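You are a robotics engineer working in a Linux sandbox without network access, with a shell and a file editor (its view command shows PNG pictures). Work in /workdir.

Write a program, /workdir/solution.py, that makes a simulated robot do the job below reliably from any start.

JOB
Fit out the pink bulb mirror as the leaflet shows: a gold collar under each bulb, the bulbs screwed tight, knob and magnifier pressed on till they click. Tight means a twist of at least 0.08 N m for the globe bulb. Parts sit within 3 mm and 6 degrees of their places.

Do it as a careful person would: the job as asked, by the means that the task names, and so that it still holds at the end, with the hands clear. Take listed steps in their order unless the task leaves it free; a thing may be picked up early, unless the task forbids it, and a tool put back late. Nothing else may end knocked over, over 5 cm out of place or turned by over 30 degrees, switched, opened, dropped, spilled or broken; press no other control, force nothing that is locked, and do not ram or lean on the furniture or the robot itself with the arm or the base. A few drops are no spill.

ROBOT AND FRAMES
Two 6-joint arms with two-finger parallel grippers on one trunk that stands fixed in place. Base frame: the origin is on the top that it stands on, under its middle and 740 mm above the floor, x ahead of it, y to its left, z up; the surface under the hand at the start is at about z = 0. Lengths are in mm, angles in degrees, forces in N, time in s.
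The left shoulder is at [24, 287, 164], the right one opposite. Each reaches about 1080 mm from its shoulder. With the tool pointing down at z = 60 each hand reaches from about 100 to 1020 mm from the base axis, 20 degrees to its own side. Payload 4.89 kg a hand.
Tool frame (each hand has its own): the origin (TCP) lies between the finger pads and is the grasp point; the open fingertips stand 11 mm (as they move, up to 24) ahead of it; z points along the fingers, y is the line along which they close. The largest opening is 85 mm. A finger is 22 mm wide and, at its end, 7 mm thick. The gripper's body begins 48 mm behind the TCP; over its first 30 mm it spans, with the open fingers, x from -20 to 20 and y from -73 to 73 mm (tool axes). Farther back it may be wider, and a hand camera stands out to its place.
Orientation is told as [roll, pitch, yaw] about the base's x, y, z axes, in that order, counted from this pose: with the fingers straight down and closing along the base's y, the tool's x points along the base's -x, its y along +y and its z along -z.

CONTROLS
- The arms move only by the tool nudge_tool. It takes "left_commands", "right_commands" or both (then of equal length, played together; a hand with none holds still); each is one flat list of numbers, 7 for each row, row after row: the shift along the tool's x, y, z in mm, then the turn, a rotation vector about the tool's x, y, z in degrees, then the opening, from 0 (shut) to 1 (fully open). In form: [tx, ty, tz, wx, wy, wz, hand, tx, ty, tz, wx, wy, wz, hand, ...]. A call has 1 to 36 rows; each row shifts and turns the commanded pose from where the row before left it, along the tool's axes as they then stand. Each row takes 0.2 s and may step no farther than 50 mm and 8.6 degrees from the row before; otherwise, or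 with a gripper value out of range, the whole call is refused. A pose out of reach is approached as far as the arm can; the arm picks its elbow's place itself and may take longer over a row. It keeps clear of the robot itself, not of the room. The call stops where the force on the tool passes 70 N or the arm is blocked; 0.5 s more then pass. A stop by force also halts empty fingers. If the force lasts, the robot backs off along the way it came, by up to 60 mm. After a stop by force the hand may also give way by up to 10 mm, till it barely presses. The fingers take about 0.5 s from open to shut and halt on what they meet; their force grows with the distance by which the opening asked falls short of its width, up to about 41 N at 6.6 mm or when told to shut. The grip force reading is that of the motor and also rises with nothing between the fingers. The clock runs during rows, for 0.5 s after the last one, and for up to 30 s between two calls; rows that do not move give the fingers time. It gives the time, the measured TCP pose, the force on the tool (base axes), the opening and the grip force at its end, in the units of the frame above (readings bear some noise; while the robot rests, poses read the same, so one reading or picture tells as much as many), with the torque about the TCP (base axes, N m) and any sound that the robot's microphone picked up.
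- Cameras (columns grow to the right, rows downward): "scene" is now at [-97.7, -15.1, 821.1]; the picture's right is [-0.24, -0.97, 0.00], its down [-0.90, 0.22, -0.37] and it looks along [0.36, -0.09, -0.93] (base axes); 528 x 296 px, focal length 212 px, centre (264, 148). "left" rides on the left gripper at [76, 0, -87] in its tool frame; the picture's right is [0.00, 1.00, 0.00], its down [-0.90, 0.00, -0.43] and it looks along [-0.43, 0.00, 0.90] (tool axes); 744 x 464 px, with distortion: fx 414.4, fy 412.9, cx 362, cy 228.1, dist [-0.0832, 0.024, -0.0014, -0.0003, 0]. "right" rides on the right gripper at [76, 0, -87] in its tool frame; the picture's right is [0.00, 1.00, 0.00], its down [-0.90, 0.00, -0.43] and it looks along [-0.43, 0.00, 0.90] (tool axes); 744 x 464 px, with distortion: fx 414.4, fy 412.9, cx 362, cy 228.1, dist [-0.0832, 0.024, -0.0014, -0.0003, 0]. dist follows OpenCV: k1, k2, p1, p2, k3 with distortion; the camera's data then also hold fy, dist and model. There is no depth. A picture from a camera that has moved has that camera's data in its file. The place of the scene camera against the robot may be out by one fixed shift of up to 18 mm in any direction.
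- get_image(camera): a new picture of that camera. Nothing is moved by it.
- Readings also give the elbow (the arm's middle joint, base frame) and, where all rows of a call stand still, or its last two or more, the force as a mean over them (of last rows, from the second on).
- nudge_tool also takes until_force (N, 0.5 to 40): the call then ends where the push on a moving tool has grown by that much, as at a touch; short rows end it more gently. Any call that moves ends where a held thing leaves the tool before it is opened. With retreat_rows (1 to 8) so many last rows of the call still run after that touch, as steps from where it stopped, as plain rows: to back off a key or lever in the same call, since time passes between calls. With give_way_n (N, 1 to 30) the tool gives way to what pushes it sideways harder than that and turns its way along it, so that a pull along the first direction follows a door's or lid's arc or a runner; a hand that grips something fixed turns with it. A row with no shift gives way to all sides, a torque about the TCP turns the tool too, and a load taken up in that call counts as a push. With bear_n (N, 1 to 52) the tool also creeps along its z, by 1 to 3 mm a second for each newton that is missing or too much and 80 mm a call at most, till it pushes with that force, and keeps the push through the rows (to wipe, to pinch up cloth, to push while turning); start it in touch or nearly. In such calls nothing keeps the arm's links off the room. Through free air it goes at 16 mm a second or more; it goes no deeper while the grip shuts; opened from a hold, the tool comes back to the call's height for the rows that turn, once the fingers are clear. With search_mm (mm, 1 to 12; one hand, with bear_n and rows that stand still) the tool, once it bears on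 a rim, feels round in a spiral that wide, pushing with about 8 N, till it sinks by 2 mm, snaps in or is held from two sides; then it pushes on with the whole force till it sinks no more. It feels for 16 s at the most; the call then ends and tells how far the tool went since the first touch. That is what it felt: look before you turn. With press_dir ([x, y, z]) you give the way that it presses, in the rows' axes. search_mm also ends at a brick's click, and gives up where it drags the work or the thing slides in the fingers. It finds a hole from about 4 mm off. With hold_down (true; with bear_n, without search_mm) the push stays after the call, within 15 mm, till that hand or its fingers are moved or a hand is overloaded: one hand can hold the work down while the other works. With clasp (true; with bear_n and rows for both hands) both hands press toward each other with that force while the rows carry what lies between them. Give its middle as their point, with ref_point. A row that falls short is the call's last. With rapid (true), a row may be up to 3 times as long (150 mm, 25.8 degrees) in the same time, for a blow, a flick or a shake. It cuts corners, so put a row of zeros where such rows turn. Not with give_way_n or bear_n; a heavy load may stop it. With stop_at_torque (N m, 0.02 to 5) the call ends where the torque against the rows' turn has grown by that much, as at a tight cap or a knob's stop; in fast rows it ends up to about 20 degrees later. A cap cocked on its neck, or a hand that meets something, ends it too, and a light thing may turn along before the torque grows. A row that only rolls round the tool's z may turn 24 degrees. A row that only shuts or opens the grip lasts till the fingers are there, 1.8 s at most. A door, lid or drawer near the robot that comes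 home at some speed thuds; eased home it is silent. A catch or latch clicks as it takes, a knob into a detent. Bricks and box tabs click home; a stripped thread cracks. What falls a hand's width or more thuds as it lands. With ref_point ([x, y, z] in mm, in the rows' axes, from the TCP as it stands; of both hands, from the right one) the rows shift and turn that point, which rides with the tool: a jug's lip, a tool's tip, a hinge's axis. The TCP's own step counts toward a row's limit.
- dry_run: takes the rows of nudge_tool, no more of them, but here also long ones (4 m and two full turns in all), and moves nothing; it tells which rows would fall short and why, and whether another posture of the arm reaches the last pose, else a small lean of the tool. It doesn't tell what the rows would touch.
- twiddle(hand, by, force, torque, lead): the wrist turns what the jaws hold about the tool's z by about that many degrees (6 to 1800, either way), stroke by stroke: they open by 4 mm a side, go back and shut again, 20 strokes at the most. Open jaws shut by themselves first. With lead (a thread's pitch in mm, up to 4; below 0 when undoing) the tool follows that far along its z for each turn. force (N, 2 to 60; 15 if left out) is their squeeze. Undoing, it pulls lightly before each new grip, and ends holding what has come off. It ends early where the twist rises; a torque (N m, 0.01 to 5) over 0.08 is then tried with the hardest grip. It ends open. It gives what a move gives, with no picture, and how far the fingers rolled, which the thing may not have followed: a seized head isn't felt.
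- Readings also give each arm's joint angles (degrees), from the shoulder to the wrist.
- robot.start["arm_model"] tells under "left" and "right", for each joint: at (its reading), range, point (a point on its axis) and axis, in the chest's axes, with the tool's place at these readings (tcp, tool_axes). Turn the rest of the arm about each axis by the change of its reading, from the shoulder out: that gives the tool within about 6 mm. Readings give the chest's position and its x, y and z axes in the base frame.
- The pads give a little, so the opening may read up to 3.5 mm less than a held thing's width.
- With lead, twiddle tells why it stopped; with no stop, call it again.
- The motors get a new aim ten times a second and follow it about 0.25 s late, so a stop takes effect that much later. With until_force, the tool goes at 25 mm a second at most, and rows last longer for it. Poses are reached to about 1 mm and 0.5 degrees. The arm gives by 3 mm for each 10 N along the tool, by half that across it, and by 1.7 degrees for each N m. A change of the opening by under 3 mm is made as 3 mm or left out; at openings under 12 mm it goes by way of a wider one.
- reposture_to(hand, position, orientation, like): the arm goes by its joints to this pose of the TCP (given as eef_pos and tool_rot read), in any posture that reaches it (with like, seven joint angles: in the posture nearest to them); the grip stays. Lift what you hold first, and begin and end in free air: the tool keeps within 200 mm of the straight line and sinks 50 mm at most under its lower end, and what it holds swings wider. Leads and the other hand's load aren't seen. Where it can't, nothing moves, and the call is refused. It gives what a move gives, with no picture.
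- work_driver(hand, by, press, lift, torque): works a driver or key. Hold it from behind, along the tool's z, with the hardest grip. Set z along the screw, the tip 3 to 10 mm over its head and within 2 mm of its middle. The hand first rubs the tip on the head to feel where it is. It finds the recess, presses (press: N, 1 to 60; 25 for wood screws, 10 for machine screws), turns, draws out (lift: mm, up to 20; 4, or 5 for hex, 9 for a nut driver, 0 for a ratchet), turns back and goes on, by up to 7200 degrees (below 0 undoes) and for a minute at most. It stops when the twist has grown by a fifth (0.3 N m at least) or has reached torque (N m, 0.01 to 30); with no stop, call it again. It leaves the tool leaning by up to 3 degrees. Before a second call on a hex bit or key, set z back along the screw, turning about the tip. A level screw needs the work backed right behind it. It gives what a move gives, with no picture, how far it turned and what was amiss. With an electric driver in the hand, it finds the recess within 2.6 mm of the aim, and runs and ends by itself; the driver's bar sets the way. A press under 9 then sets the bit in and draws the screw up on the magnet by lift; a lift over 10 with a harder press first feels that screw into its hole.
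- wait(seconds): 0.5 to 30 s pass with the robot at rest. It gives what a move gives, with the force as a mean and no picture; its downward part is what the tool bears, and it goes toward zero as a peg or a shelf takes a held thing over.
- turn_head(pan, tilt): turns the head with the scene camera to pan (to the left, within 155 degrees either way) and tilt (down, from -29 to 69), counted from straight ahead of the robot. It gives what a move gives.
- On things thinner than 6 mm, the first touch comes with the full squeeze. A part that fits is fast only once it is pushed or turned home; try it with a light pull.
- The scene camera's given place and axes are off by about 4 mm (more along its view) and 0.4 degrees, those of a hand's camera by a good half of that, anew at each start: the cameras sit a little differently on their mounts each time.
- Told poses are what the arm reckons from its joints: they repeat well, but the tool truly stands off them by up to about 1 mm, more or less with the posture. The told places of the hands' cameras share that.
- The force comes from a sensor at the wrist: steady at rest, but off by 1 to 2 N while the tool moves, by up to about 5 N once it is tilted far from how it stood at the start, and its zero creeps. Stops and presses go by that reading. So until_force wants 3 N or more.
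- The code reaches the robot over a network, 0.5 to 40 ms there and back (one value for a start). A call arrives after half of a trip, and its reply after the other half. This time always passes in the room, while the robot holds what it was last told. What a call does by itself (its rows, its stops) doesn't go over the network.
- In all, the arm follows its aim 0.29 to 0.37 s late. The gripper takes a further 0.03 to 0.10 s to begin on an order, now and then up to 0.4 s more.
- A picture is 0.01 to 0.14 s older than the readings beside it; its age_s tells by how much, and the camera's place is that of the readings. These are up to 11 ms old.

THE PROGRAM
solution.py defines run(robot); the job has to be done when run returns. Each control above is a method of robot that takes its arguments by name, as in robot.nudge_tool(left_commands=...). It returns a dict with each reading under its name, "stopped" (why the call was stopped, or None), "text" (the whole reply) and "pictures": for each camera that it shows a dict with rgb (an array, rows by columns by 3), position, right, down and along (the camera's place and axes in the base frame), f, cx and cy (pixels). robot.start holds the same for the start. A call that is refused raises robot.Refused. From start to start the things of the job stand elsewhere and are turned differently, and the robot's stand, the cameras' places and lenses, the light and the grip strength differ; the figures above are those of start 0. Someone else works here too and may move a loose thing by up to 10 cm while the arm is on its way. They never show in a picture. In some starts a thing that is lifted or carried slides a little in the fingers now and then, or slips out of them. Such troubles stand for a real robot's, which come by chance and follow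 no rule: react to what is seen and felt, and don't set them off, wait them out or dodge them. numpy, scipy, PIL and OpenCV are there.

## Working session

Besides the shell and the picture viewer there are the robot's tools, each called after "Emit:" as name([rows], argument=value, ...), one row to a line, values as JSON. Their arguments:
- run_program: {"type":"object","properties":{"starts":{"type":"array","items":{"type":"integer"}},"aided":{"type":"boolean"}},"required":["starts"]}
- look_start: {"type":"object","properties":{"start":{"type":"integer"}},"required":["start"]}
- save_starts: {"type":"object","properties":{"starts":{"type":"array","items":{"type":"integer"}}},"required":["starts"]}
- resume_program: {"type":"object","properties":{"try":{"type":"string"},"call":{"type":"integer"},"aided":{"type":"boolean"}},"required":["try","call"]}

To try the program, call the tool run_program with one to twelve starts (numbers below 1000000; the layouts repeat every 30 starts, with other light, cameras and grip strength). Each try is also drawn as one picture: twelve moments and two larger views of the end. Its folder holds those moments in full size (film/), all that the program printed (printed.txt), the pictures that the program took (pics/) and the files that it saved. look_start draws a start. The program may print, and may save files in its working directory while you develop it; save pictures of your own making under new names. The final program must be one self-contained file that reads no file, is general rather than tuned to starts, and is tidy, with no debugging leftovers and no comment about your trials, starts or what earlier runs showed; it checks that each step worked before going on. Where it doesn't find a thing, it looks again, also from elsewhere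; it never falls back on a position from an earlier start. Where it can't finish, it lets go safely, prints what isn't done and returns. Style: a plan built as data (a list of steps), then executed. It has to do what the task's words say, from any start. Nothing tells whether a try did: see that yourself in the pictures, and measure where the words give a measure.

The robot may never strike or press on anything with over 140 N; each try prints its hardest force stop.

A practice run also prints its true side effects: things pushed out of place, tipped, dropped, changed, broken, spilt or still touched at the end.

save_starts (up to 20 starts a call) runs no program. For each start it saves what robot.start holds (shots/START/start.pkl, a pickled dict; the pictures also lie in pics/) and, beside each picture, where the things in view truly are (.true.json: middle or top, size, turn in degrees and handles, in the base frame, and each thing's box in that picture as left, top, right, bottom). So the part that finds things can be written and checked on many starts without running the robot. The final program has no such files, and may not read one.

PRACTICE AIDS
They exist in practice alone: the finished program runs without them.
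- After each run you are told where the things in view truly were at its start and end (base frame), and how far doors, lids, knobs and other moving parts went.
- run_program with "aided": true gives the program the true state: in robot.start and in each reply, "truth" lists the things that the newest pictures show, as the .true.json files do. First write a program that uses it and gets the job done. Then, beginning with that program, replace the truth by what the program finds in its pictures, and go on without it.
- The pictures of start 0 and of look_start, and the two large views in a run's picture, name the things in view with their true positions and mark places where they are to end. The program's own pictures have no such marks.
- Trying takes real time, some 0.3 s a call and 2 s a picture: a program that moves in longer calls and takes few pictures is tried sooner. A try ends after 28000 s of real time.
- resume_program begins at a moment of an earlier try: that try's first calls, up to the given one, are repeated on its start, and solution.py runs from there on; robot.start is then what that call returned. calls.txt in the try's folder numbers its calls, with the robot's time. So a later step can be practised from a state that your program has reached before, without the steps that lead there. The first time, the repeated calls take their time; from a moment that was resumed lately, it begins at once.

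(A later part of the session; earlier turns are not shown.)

View /workdir/view/m0.png

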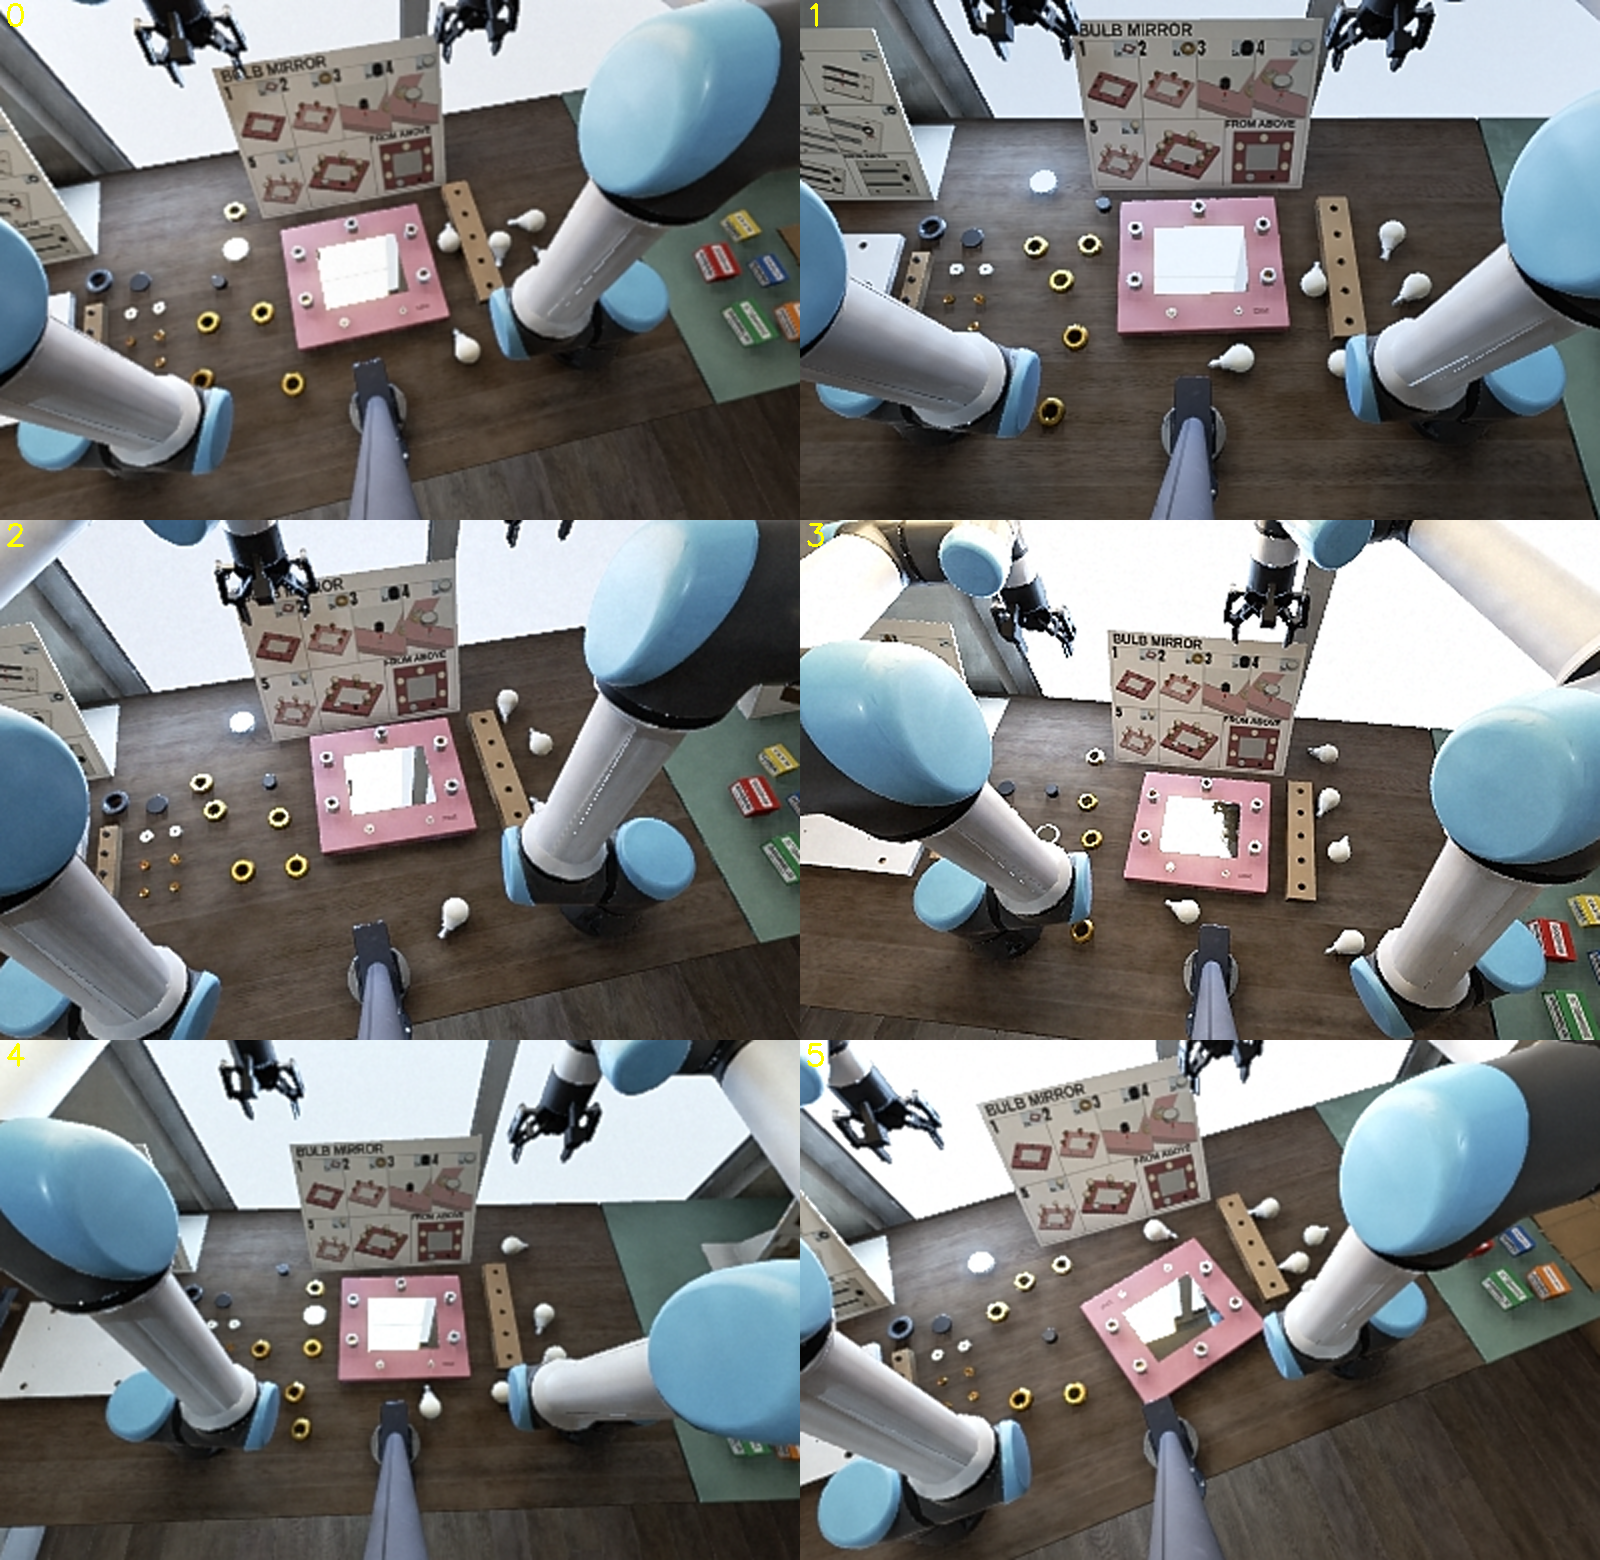

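View /workdir/view/m1.png

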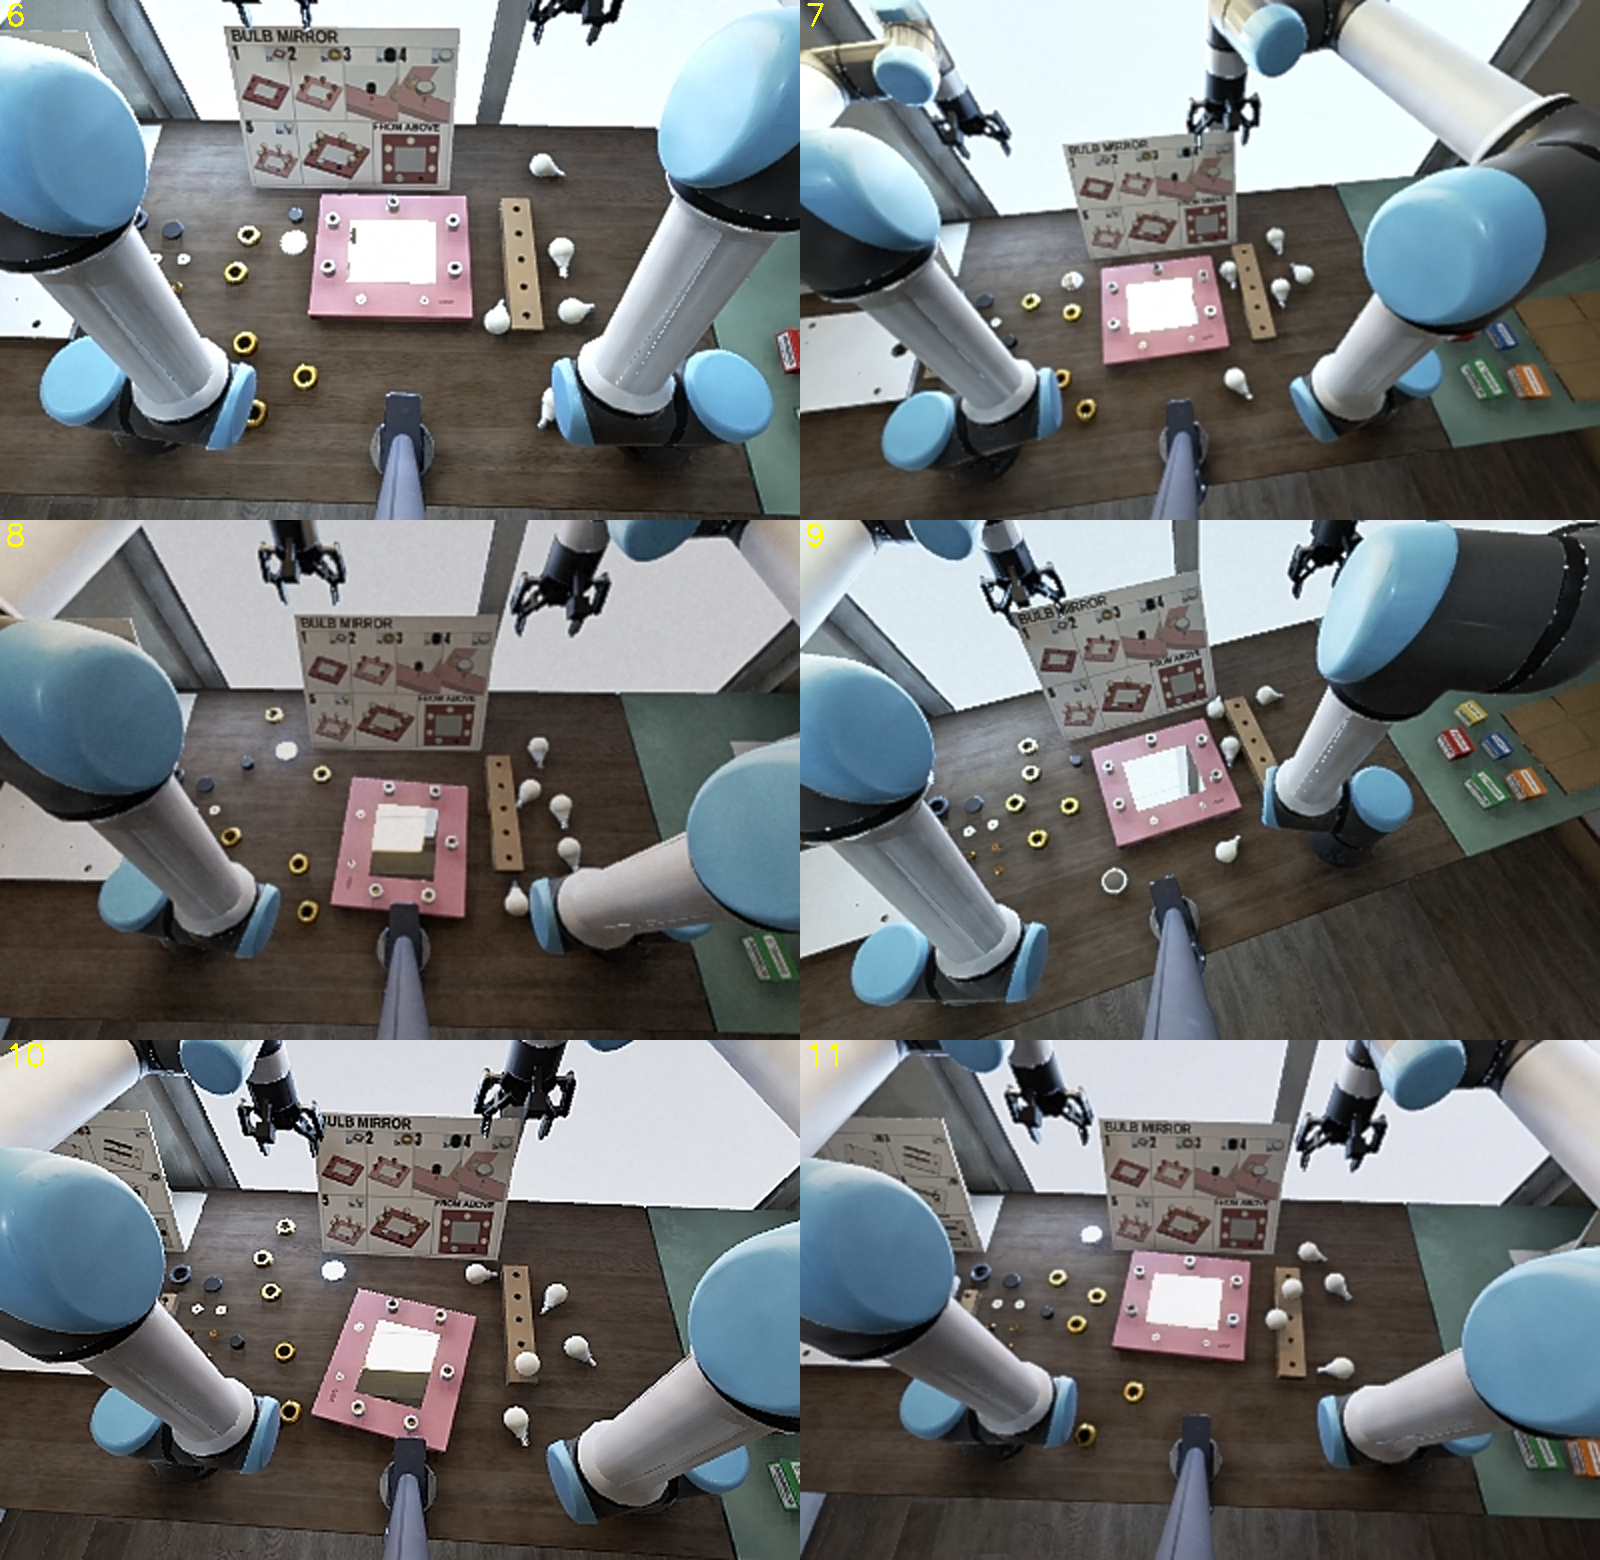

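View /workdir/view/m2.png

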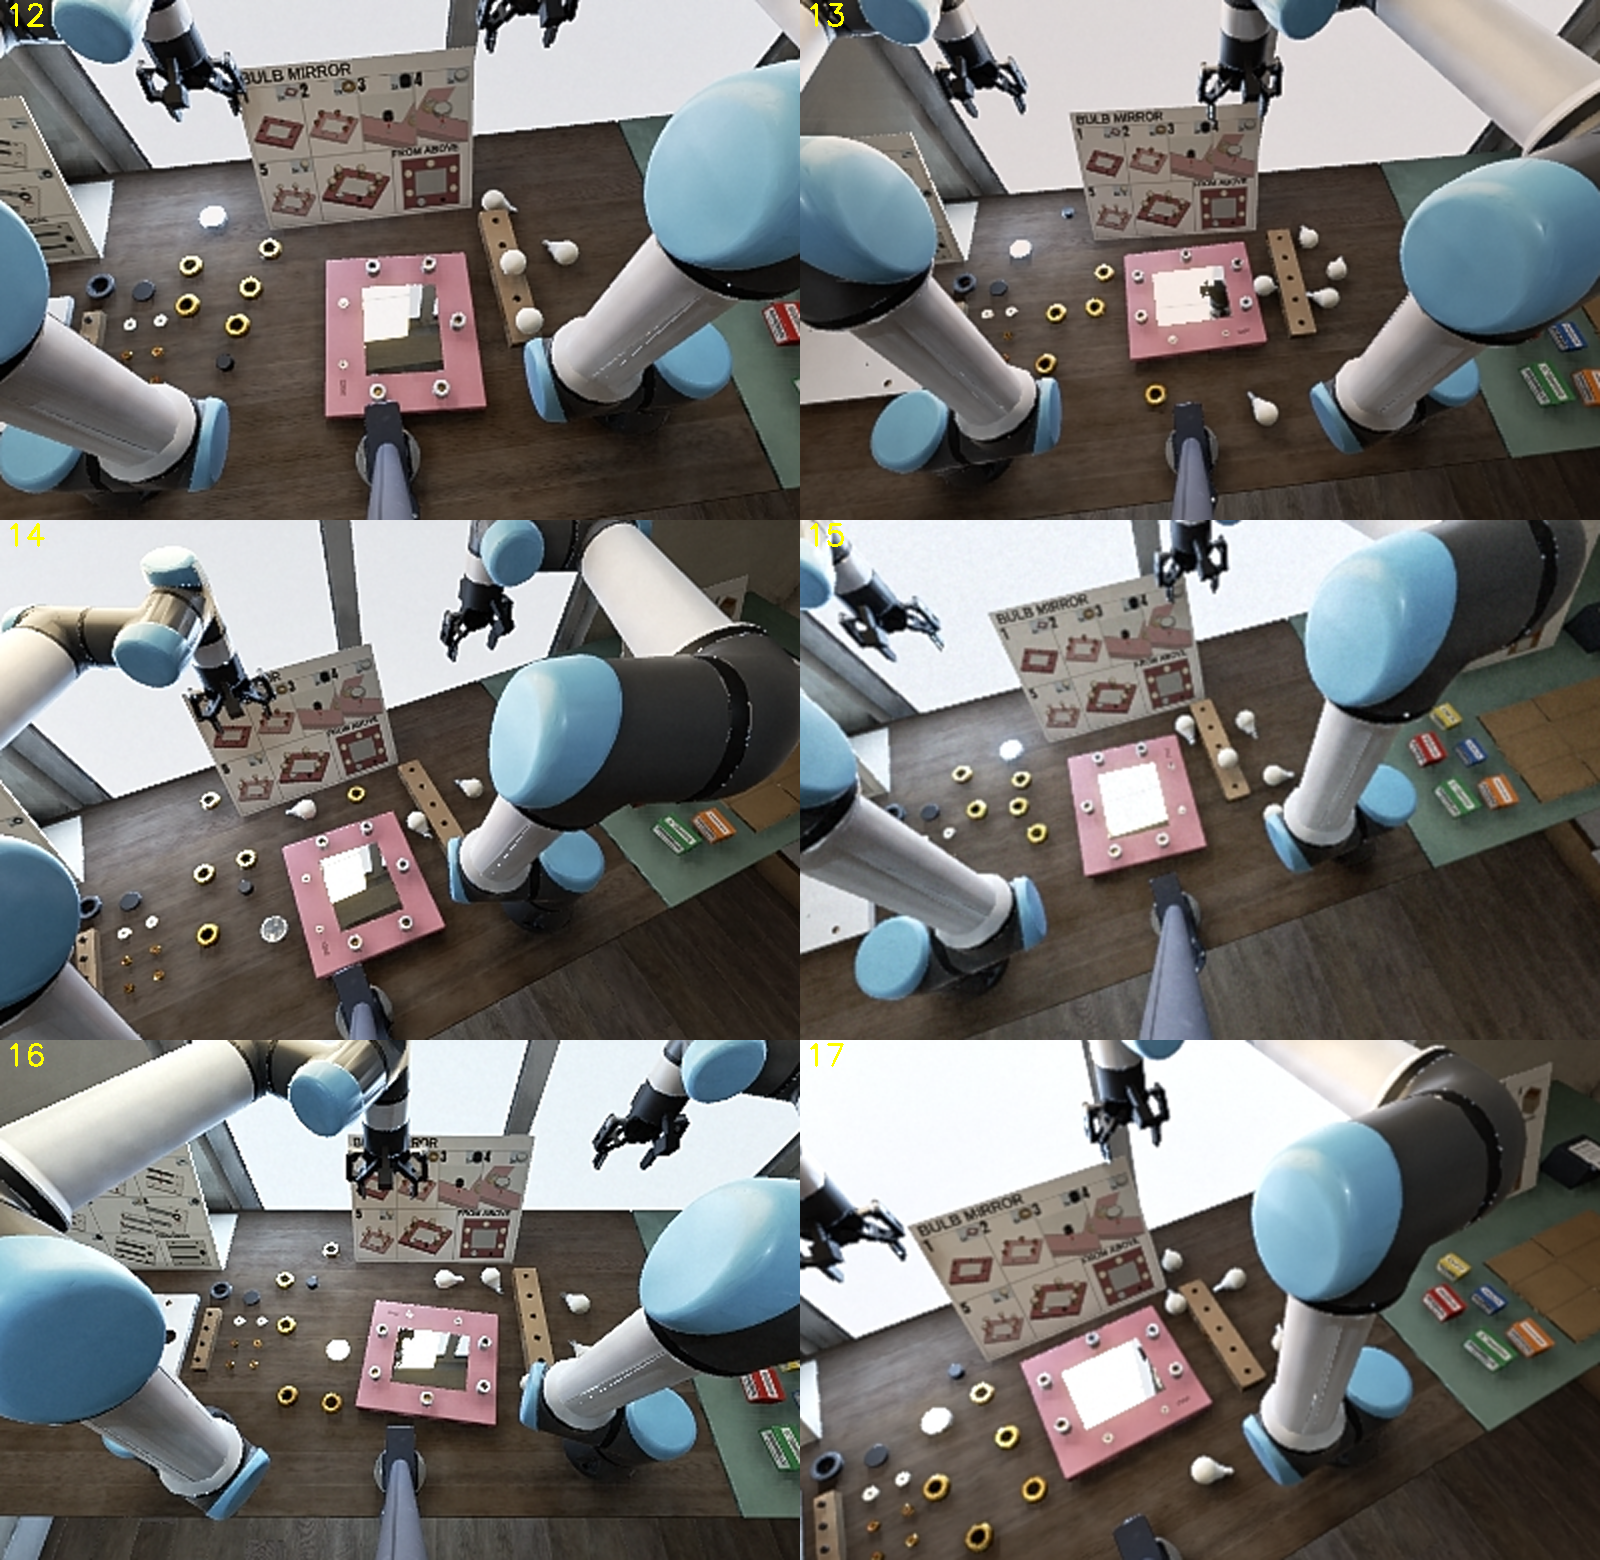

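```bash
cd /workdir; cat > dev/plan.py <<'E'
import json,cv2,numpy as np,pickle,glob
tiles=[]
for s in range(30):
    t={}
    for f in glob.glob(f'shots/{s}/pics/*.true.json'):
        for x in json.load(open(f))['things']: t[(x['name'],tuple(x['centre']))]=x
    d=pickle.load(open(f'shots/{s}/start.pkl','rb'))
    S=0.3
    im=np.full((250,380,3),255,np.uint8)
    P=lambda x,y:(int(190-y*S),int(225-x*S))
    cv2.circle(im,P(0,0),int(50*S),(0,0,0),1)
    for y in(420,-420): cv2.circle(im,P(60,y),int(75*S),(0,0,0),1)
    for x in t.values():
        c=x['centre'];n=x['name'];a=np.radians(x['yaw']);u=np.array([np.cos(a),np.sin(a)]);v=np.array([-u[1],u[0]])
        if n in('mirror frame','mirror leaflet','bulb rack','hardware leaflet'):
            pts=[P(*(np.array(c[:2])+i*u*x['size'][0]/2+j*v*x['size'][1]/2)) for i,j in((1,1),(1,-1),(-1,-1),(-1,1))]
            cv2.polylines(im,[np.array(pts)],True,(150,0,200) if n=='mirror frame' else (100,100,100))
            if n=='mirror frame': cv2.line(im,P(*c[:2]),P(*(np.array(c[:2])+v*110)),(150,0,200))
        else:
            col={'bulb collar':(0,180,220),'globe bulb':(255,0,0),'dimmer knob':(0,0,0),'round magnifier':(0,160,0)}.get(n,(0,0,255))
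            cv2.circle(im,P(*c[:2]),int(x['size'][0]/2*S),col,-1)
    cv2.putText(im,str(s),(5,25),0,0.8,(0,0,0),2)
    cv2.rectangle(im,(0,0),(379,249),(0,0,0))
    tiles.append(im)
    f=[x for x in t.values() if x['name']=='mirror frame'][0]
    l=[x for x in t.values() if x['name']=='mirror leaflet'][0]
    r=[x for x in t.values() if x['name']=='bulb rack']
    print(s,f['centre'],f['yaw'],l['centre'],l['yaw'],r and r[0]['centre'], [x['tilt'] for x in t.values() if x['name']=='globe bulb'],set(x['tilt'] for x in t.values() if x['name']!='globe bulb'), d['left_eef_pos'][2],d['right_eef_pos'][2], set(x['name'] for x in t.values())-{'mirror frame','mirror leaflet','bulb rack','bulb collar','globe bulb','dimmer knob','round magnifier'})
cv2.imwrite('view/plan.png',np.vstack([np.hstack(tiles[i:i+5]) for i in range(0,30,5)]))
E
python3 dev/plan.py
```

```text
0 [280.0, -25.0, 26.0] -90.0 [562.0, -48.0, 133.0] -90.0 [305.0, -270.0, 15.0] [72, 72, 72, 72] {0} 314.6 255.5 {'grommet cover'}
1 [310.0, -13.0, 26.0] -88.0 [580.0, -6.0, 133.0] -90.0 [305.0, -270.0, 15.0] [72, 72, 72, 72, 72] {0} 304.3 256.5 {'grommet cover'}
2 [369.0, -91.0, 26.0] -92.0 [624.0, -75.0, 133.0] -90.0 [355.0, -320.0, 15.0] [72, 72, 72, 72] {0} 297.9 326.5 set()
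3 [304.0, 49.0, 26.0] -90.0 [574.0, 75.0, 133.0] -90.0 [305.0, -170.0, 15.0] [72, 72, 72, 72, 72] {0} 270.4 322.0 {'grommet cover'}
4 [280.0, -25.0, 26.0] -90.0 [557.0, -1.0, 133.0] -88.0 [305.0, -270.0, 15.0] [72, 72, 72, 72, 72] {0} 316.6 326.5 {'grommet cover'}
5 [250.0, -93.0, 26.0] 104.0 [624.0, -80.0, 133.0] -92.0 [355.0, -320.0, 15.0] [72, 78, 72, 72] {0} 250.9 299.0 {'grommet cover', 'cable grommet'}
6 [367.0, 28.0, 26.0] -90.0 [630.0, 123.0, 133.0] -90.0 [355.0, -220.0, 15.0] [72, 72, 72, 72, 72] {0} 320.8 259.2 set()
7 [335.0, 19.0, 26.0] -89.0 [619.0, -1.0, 133.0] -89.0 [355.0, -220.0, 15.0] [72, 72, 72, 72, 72] {0} 260.0 334.7 {'hardware leaflet', 'grommet cover'}
8 [223.0, 2.0, 26.0] 175.0 [574.0, 25.0, 133.0] -90.0 [305.0, -220.0, 15.0] [72, 72, 72, 72, 72] {0} 324.6 334.5 set()
9 [330.0, -75.0, 26.0] -90.0 [624.0, -75.0, 133.0] -90.0 [355.0, -320.0, 15.0] [72, 72, 72, 72] {0} 267.7 271.4 set()
10 [241.0, 34.0, 26.0] 168.0 [624.0, 25.0, 133.0] -90.0 [355.0, -220.0, 15.0] [72, 0, 72, 72, 72] {0} 263.2 342.6 {'grommet cover'}
11 [364.0, 38.0, 26.0] -95.0 [624.0, 25.0, 133.0] -90.0 [327.0, -211.0, 15.0] [3, 72, 72, 0, 72] {0} 303.0 304.6 {'grommet cover'}
12 [219.0, -50.0, 26.0] 176.0 [574.0, -25.0, 133.0] -90.0 [305.0, -270.0, 15.0] [0, 72, 0, 72] {0} 251.8 314.4 {'grommet cover', 'nylon roller'}
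13 [335.0, -33.0, 26.0] -88.0 [625.0, -15.0, 133.0] -92.0 [355.0, -270.0, 15.0] [78, 45, 72, 72, 72] {0} 316.4 343.9 {'grommet cover'}
14 [239.0, -83.0, 26.0] 177.0 [625.0, -98.0, 133.0] -91.0 [355.0, -320.0, 15.0] [72, 72, 72] {0} 259.9 311.5 set()
15 [284.0, 14.0, 26.0] -4.0 [614.0, -32.0, 133.0] -90.0 [355.0, -220.0, 15.0] [72, 0, 72, 72, 72] {0} 250.9 267.0 {'grommet cover', 'cable grommet'}
16 [247.0, -70.0, 26.0] 82.0 [630.0, -90.0, 133.0] -91.0 [355.0, -320.0, 15.0] [72, 72, 72, 72] {0} 297.2 306.3 {'nylon roller'}
17 [343.0, -72.0, 26.0] -89.0 [622.0, -63.0, 133.0] -89.0 [] [72, 72, 72, 72, 72] {0} 300.0 338.4 {'grommet cover', 'nylon roller'}
18 [334.0, 17.0, 26.0] -92.0 [624.0, 25.0, 133.0] -90.0 [355.0, -220.0, 15.0] [72, 43, 72, 72, 72] {0} 283.9 338.5 {'grommet cover'}
19 [330.0, 25.0, 26.0] -90.0 [624.0, 25.0, 133.0] -90.0 [355.0, -220.0, 15.0] [72, 72, 72, 72, 72] {0} 314.0 328.9 {'grommet cover'}
20 [259.0, -7.0, 26.0] 179.0 [577.0, -55.0, 133.0] -92.0 [305.0, -270.0, 15.0] [72, 72, 72, 72, 72] {0} 317.7 339.6 set()
21 [330.0, 75.0, 26.0] -90.0 [611.0, 94.0, 133.0] -90.0 [355.0, -170.0, 15.0] [72, 72, 72, 72, 0] {0} 248.2 248.2 {'hardware leaflet', 'pin block'}
22 [254.0, 5.0, 26.0] -158.0 [612.0, 38.0, 133.0] -91.0 [355.0, -220.0, 15.0] [0, 73, 72, 72, 72] {0} 300.5 344.9 {'grommet cover'}
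23 [330.0, -75.0, 26.0] -90.0 [624.0, -54.0, 133.0] -90.0 [355.0, -320.0, 15.0] [72, 72, 72, 1, 72] {0} 349.2 301.7 {'grommet cover'}
24 [267.0, 16.0, 26.0] -176.0 [624.0, 25.0, 133.0] -90.0 [355.0, -220.0, 15.0] [72, 72, 72, 72, 72] {0} 335.5 343.4 {'grommet cover'}
25 [300.0, 40.0, 26.0] 2.0 [580.0, 47.0, 133.0] -90.0 [305.0, -170.0, 15.0] [72, 72, 72, 0, 72] {0} 291.3 280.6 set()
26 [369.0, -2.0, 26.0] -90.0 [634.0, 18.0, 133.0] -90.0 [355.0, -220.0, 15.0] [72, 72, 72, 72, 72] {0} 303.7 293.3 {'grommet cover'}
27 [341.0, 19.0, 26.0] -90.0 [628.0, -40.0, 133.0] -90.0 [355.0, -220.0, 15.0] [72, 72, 72, 72, 48] {0} 280.1 291.2 {'grommet cover'}
28 [330.0, -75.0, 26.0] -90.0 [634.0, -85.0, 133.0] -90.0 [355.0, -320.0, 15.0] [72, 72, 72, 72, 72] {0} 298.7 312.6 {'grommet cover'}
29 [320.0, -55.0, 26.0] -89.0 [607.0, -54.0, 133.0] -85.0 [355.0, -320.0, 15.0] [72, 72, 72, 108] {0} 280.5 263.9 {'grommet cover'}
```

View /workdir/view/plan.png

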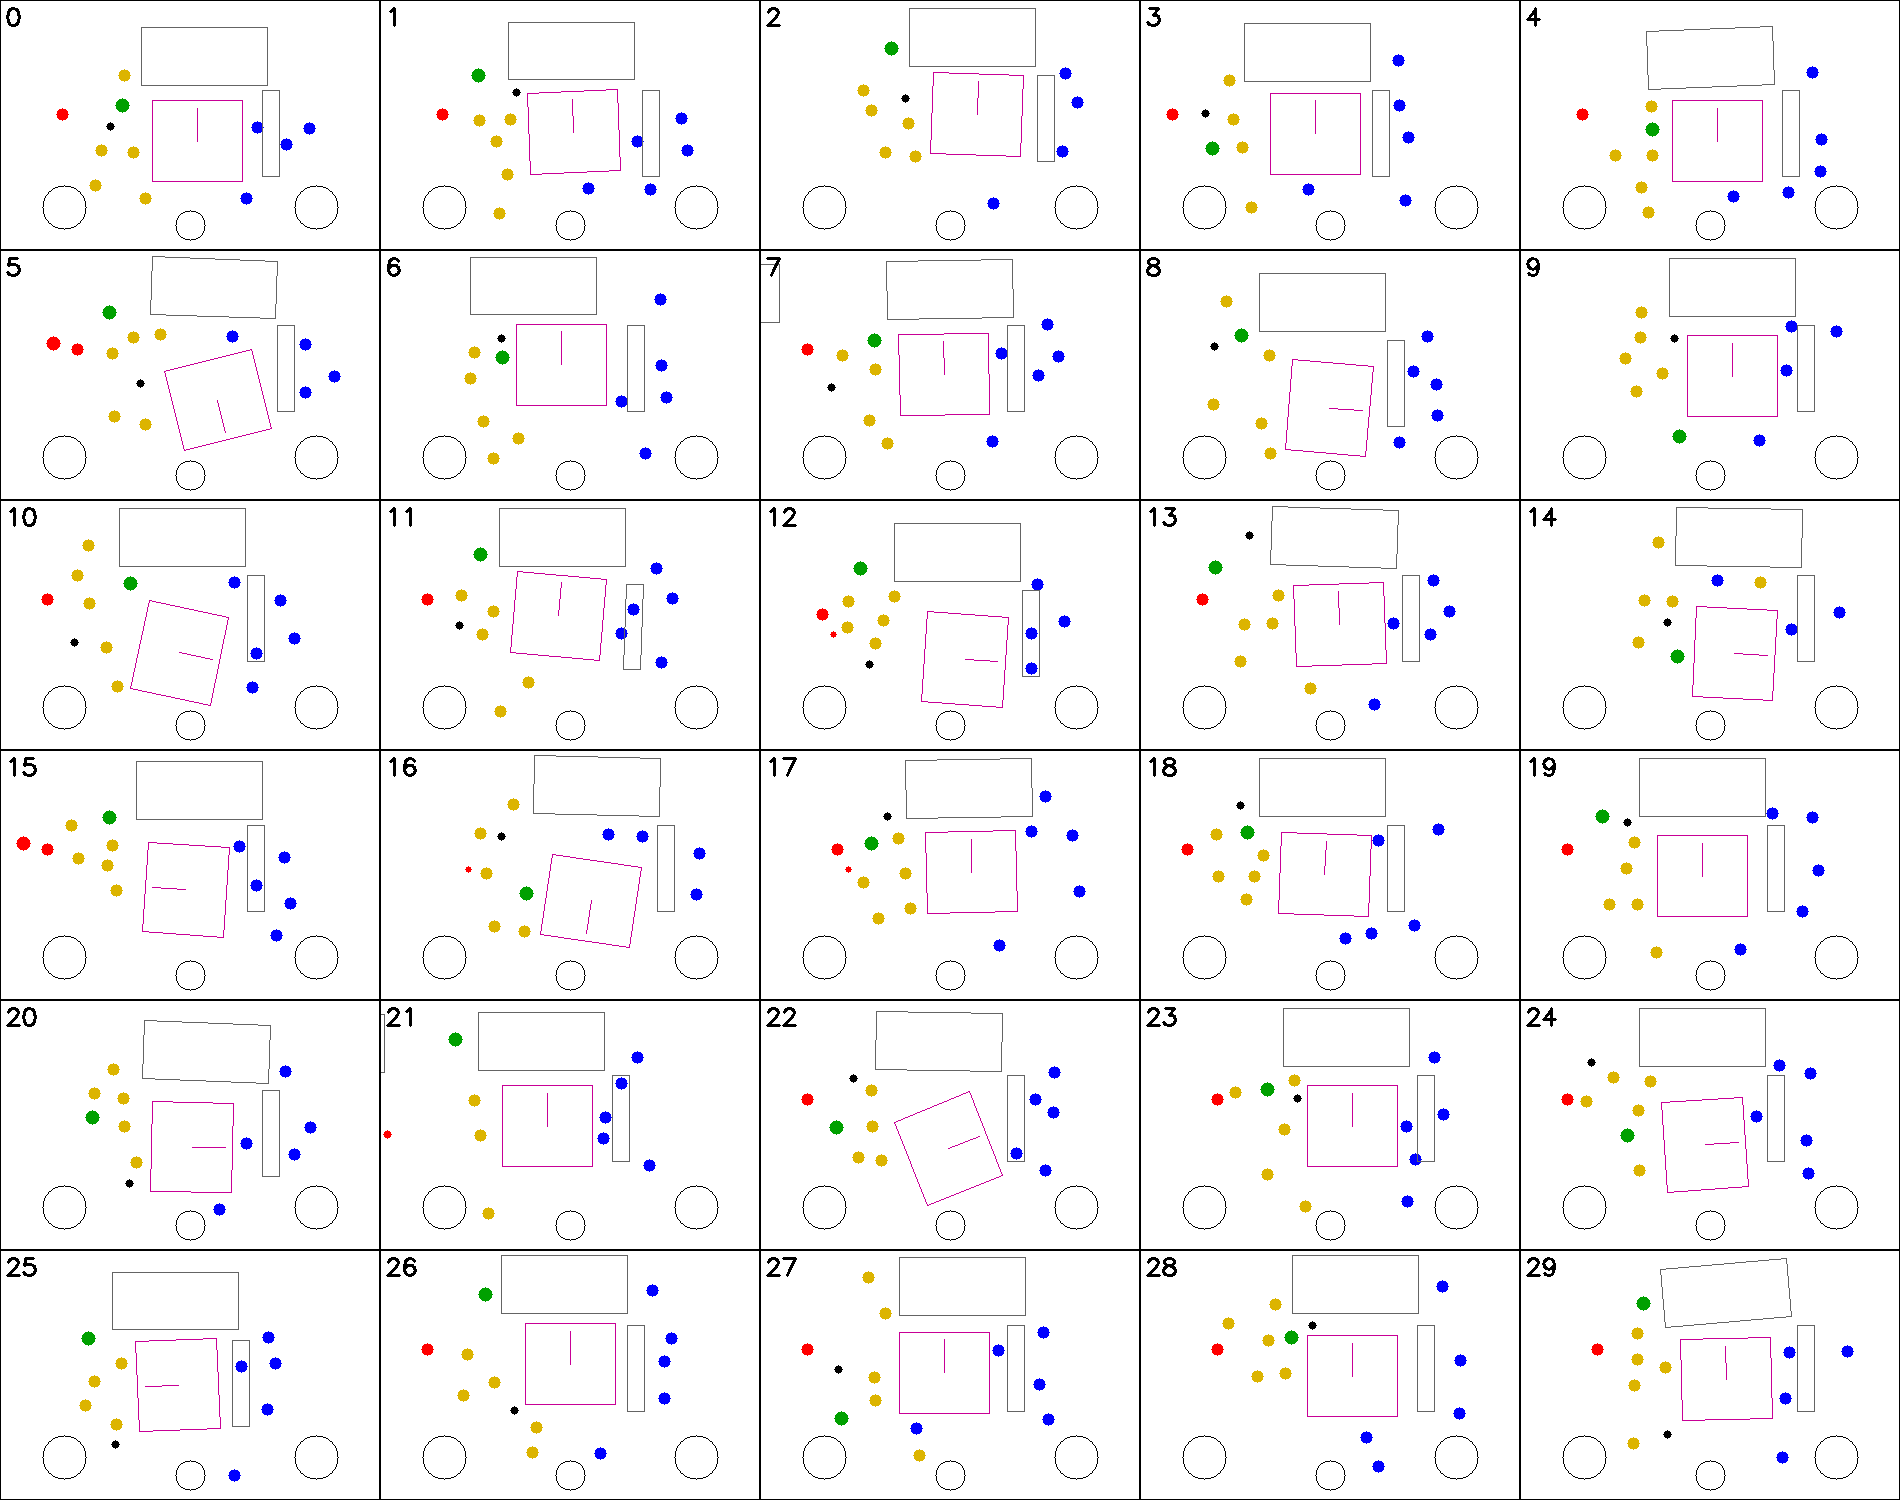

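```bash
cd /workdir; cat > dev/base.py <<'E'
import time, pickle
import numpy as np, cv2
from scipy.spatial.transform import Rotation as Rot
R0=np.diag([-1.,1,-1])
def rpy(r,p,y): return Rot.from_euler('xyz',[r,p,y],degrees=True).as_matrix()@R0
def rv(v): return Rot.from_rotvec(np.radians(v)).as_matrix()
class Dev:
    def __init__(s,robot):
        s.robot=robot; s.r=robot.start; s.op={h:min(1,s.r[h+'_opening']/85) for h in('left','right')}; s.log=[]
    def pose(s,h): return np.array(s.r[h+'_eef_pos'],float),rpy(*s.r[h+'_tool_rot'])
    def rows(s,h,p,R,op=None,step=45,ang=8,frm=None):
        p0,Ra=frm or s.pose(h); p=np.array(p,float)
        if op is None: op=s.op[h]
        w=Rot.from_matrix(Ra.T@R).as_rotvec(degrees=True)
        n=max(1,int(np.ceil(max(np.linalg.norm(p-p0)/step,np.linalg.norm(w)/ang))))
        out=[]
        for i in range(n):
            Ri=Ra@rv(w*i/n)
            out.append([*(Ri.T@(p-p0)/n),*(w/n),op])
        return out
    def send(s,h,rows,quiet=False,**kw):
        for i in range(0,len(rows),36):
            t=time.time()
            s.r=s.robot.nudge_tool(**{h+'_commands':[float(x) for r in rows[i:i+36] for x in r]},**kw)
            s.op[h]=rows[-1][6]
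            if not quiet: s.show(h,f'{time.time()-t:.1f}s')
            if s.r['stopped']: break
        return s.r
    def show(s,h,tag=''):
        r=s.r
        print(tag,h,'t',r['clock'],r[h+'_eef_pos'],r[h+'_tool_rot'],'F',r[h+'_contact_force'],'T',r[h+'_wrist_torque'],'op',r[h+'_opening'],r[h+'_grip_force'],'stop',r['stopped'],{k:v for k,v in r.items() if not k.startswith(('left','right','chest','head','clock','text','stopped','pictures','truth','arm_model'))},list(r.get('pictures',{})))
    def go(s,h,p,R=None,op=None,step=45,ang=8,**kw):
        if R is None: R=s.pose(h)[1]
        return s.send(h,s.rows(h,p,R,op,step,ang),**kw)
    def grip(s,h,op): return s.send(h,[[0,0,0,0,0,0,op]])
    def pic(s,c,name=None):
        t=time.time(); r=s.robot.get_image(camera=c); s.r=r; p=r['pictures'][c]
        if name:
            cv2.imwrite(name+'.png',p['rgb'][:,:,::-1]); pickle.dump(r,open(name+'.pkl','wb'))
        return p
    def cam(s,h,pos,R,**kw):
        return s.go(h,np.array(pos)-R@np.array([76,0,-87.]),R,**kw)
E
cat > dev/e1.py <<'E'
def run(robot):
    d=Dev(robot)
    print(robot.start.get('truth'))
    p,R=d.pose('left'); r=d.go('left',p+[0,0,60]); print(r['text']); print(r.keys())
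    d.go('left',[350,-20,375],rpy(0,0,0))
    d.go('left',[390,-48,260],rpy(0,-25,0)); d.pic('left','leaf')
    d.go('left',[450,-130,230],rpy(0,-25,0)); d.pic('left','leaf2')
    d.go('left',[300,-25,250],rpy(0,0,0))
    d.cam('left',[280,-25,360],rpy(0,25.4,0)); d.pic('left','frame')
    d.go('left',[175,-75,90],rpy(0,0,-60)); d.pic('left','stud1')
    d.go('left',[175,25,90],rpy(0,0,-60)); d.pic('left','stud2')
    d.go('left',[250,95,90],rpy(0,0,-60)); d.pic('left','sock')
    d.go('left',[243,187,90],rpy(0,0,0))
    d.go('left',[243,187,50],rpy(0,0,0)); d.pic('left','collar')
    d.go('left',[330,266,50],rpy(0,0,0)); d.pic('left','knob')
    d.go('left',[399,226,50],rpy(0,0,0)); d.pic('left','mag')
    d.go('right',[322,-370,250],rpy(0,0,0)); d.pic('right','bulbs')
    d.go('right',[322,-370,90],rpy(0,0,0)); d.pic('right','bulb')
    d.go('right',[305,-270,100],rpy(0,0,0)); d.pic('right','rack')
    print(d.r['text'])
    print(robot.dry_run(left_commands=[0,0,-100,0,0,0,1, 600,0,0,0,0,0,1]))
E
cat dev/base.py dev/e1.py > solution.py
```

```text
(no output)
```

Emit:
run_program(starts=[0], aided=true)

```text
start 0: the program crashed; ended at 5 s after 4 calls; force stops 0; side effects: none; picture: runs/004_start0/film.png
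truly, at the start (base frame, mm): mirror frame middle [280.0, -25.0, 26.0], turned -90.0 degrees; bulb collar middle [247.0, 295.0, 7.0], turned -74.0 degrees; bulb collar middle [133.0, 314.0, 7.0], turned 39.0 degrees; bulb collar middle [497.0, 220.0, 7.0], turned 104.0 degrees; bulb collar middle [87.0, 147.0, 7.0], turned -29.0 degrees; bulb collar middle [243.0, 187.0, 7.0], turned -36.0 degrees; globe bulb middle [87.0, -187.0, 17.0], turned 41.0 degrees; globe bulb middle [267.0, -320.0, 17.0], turned -162.0 degrees; globe bulb middle [324.0, -225.0, 17.0], turned -35.0 degrees; globe bulb middle [322.0, -399.0, 17.0], turned 40.0 degrees; dimmer knob middle [330.0, 266.0, 10.0], turned 37.0 degrees; round magnifier middle [399.0, 226.0, 7.0], turned -79.0 degrees; mirror leaflet middle [562.0, -48.0, 133.0], turned -90.0 degrees; bulb rack middle [305.0, -270.0, 15.0], turned -90.0 degrees; grommet cover middle [367.0, 425.0, 7.0], turned -90.0 degrees
truly, at the end (base frame, mm): mirror frame middle [280.0, -25.0, 26.0], turned -90.0 degrees; bulb collar middle [247.0, 295.0, 7.0], turned -74.0 degrees; bulb collar middle [133.0, 314.0, 7.0], turned 39.0 degrees; bulb collar middle [497.0, 220.0, 7.0], turned 104.0 degrees; bulb collar middle [87.0, 147.0, 7.0], turned -29.0 degrees; bulb collar middle [243.0, 187.0, 7.0], turned -36.0 degrees; globe bulb middle [87.0, -187.0, 17.0], turned 41.0 degrees; globe bulb middle [267.0, -320.0, 17.0], turned -162.0 degrees; globe bulb middle [324.0, -225.0, 17.0], turned -35.0 degrees; globe bulb middle [322.0, -399.0, 17.0], turned 40.0 degrees; dimmer knob middle [330.0, 266.0, 10.0], turned 37.0 degrees; round magnifier middle [399.0, 226.0, 7.0], turned -79.0 degrees; mirror leaflet middle [562.0, -48.0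, 133.0], turned -90.0 degrees; bulb rack middle [305.0, -270.0, 15.0], turned -90.0 degrees
 'tilt': 0, 'foot_top_z': [0.0, 14.0]}]
0.5s left t 1.1 [540.6, 150.6, 374.5] [0.0, -0.1, 0.0] F [0.0, 0.3, 0.3] T [-0.03, -0.01, -0.02] op 85.1 0.0 stop None {} []
clock: 1.1
left_eef_pos: [540.6, 150.6, 374.5]
left_tool_rot: [0.0, -0.1, 0.0]
left_contact_force: [0.0, 0.3, 0.3]
left_wrist_torque: [-0.03, -0.01, -0.02]
left_opening: 85.1
left_grip_force: 0.0
left_joint angles: [15.2, 5.8, 0.0, 79.9, 85.8, 90.0, 15.2]
left_elbow: [100.1, 402.1, 587.0]
right_eef_pos: [565.2, -306.9, 255.5]
right_tool_rot: [0.0, 0.0, 0.0]
right_contact_force: [-0.1, 0.0, 0.2]
right_wrist_torque: [0.01, -0.01, 0.01]
right_opening: 85.1
right_grip_force: 0.0
right_joint angles: [-2.4, 2.5, 0.0, 100.9, 103.5, 90.0, -2.4]
right_elbow: [79.1, -414.2, 588.9]
left joints allow a turn about the tool's z of: [190.0, -160.0]
chest position: [-0.0, -0.1, 163.9]
chest axes: [[1.0, 0.0, 0.0], [0.0, 1.0, 0.0], [0.0, 0.0, 1.0]]
head pan, tilt: [-13.7, 68.0]
dict_keys(['stopped', 'text', 'clock', 'left_eef_pos', 'left_tool_rot', 'left_contact_force', 'left_wrist_torque', 'left_opening', 'left_grip_force', 'left_joint angles', 'left_elbow', 'right_eef_pos', 'right_tool_rot', 'right_contact_force', 'right_wrist_torque', 'right_opening', 'right_grip_force', 'right_joint angles', 'right_elbow', "left joints allow a turn about the tool's z of", 'chest position', 'chest axes', 'head pan, tilt', 'truth', 'pictures'])
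0.7s left t 3.0 [349.5, -19.8, 375.7] [0.1, -0.2, 0.0] F [0.6, -0.2, 0.4] T [0.03, 0.09, -0.02] op 85.1 0.1 stop None {} []
0.6s left t 4.5 [389.1, -47.4, 260.5] [0.0, -24.5, 0.1] F [0.3, -0.6, 0.6] T [0.07, 0.08, 0.03] op 85.1 0.0 stop None {} []
Traceback (most recent call last):
  File "solution.py", line 49, in run
    d.go('left',[450,-130,230],rpy(0,-25,0)); d.pic('left','leaf2')
    ~~~~^^^^^^^^^^^^^^^^^^^^^^^^^^^^^^^^^^^^
  File "solution.py", line 34, in go
    return s.send(h,s.rows(h,p,R,op,step,ang),**kw)
                    ~~~~~~^^^^^^^^^^^^^^^^^^^
  File "solution.py", line 12, in rows
    p0,Ra=frm or s.pose(h); p=np.array(p,float)
                 ~~~~~~^^^
  File "solution.py", line 10, in pose
    def pose(s,h): return np.array(s.r[h+'_eef_pos'],float),rpy(*s.r[h+'_tool_rot'])
                                   ~~~^^^^^^^^^^^^^^
KeyError: 'left_eef_pos'
```

```bash
cd /workdir; sed -i "s/r=s.robot.get_image(camera=c); s.r=r; p=/r=s.robot.get_image(camera=c); r={**s.r,**r}; s.ri=r; print('pic',name,round(time.time()-t,1)); p=/" dev/base.py; sed -i "s/    print(robot.start.get('truth'))//; s/print(r\['text'\]); print(r.keys())//; s/print(d.r\['text'\])/print(d.ri['text'])/" dev/e1.py; cat dev/base.py dev/e1.py > solution.py
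```

```text
(no output)
```

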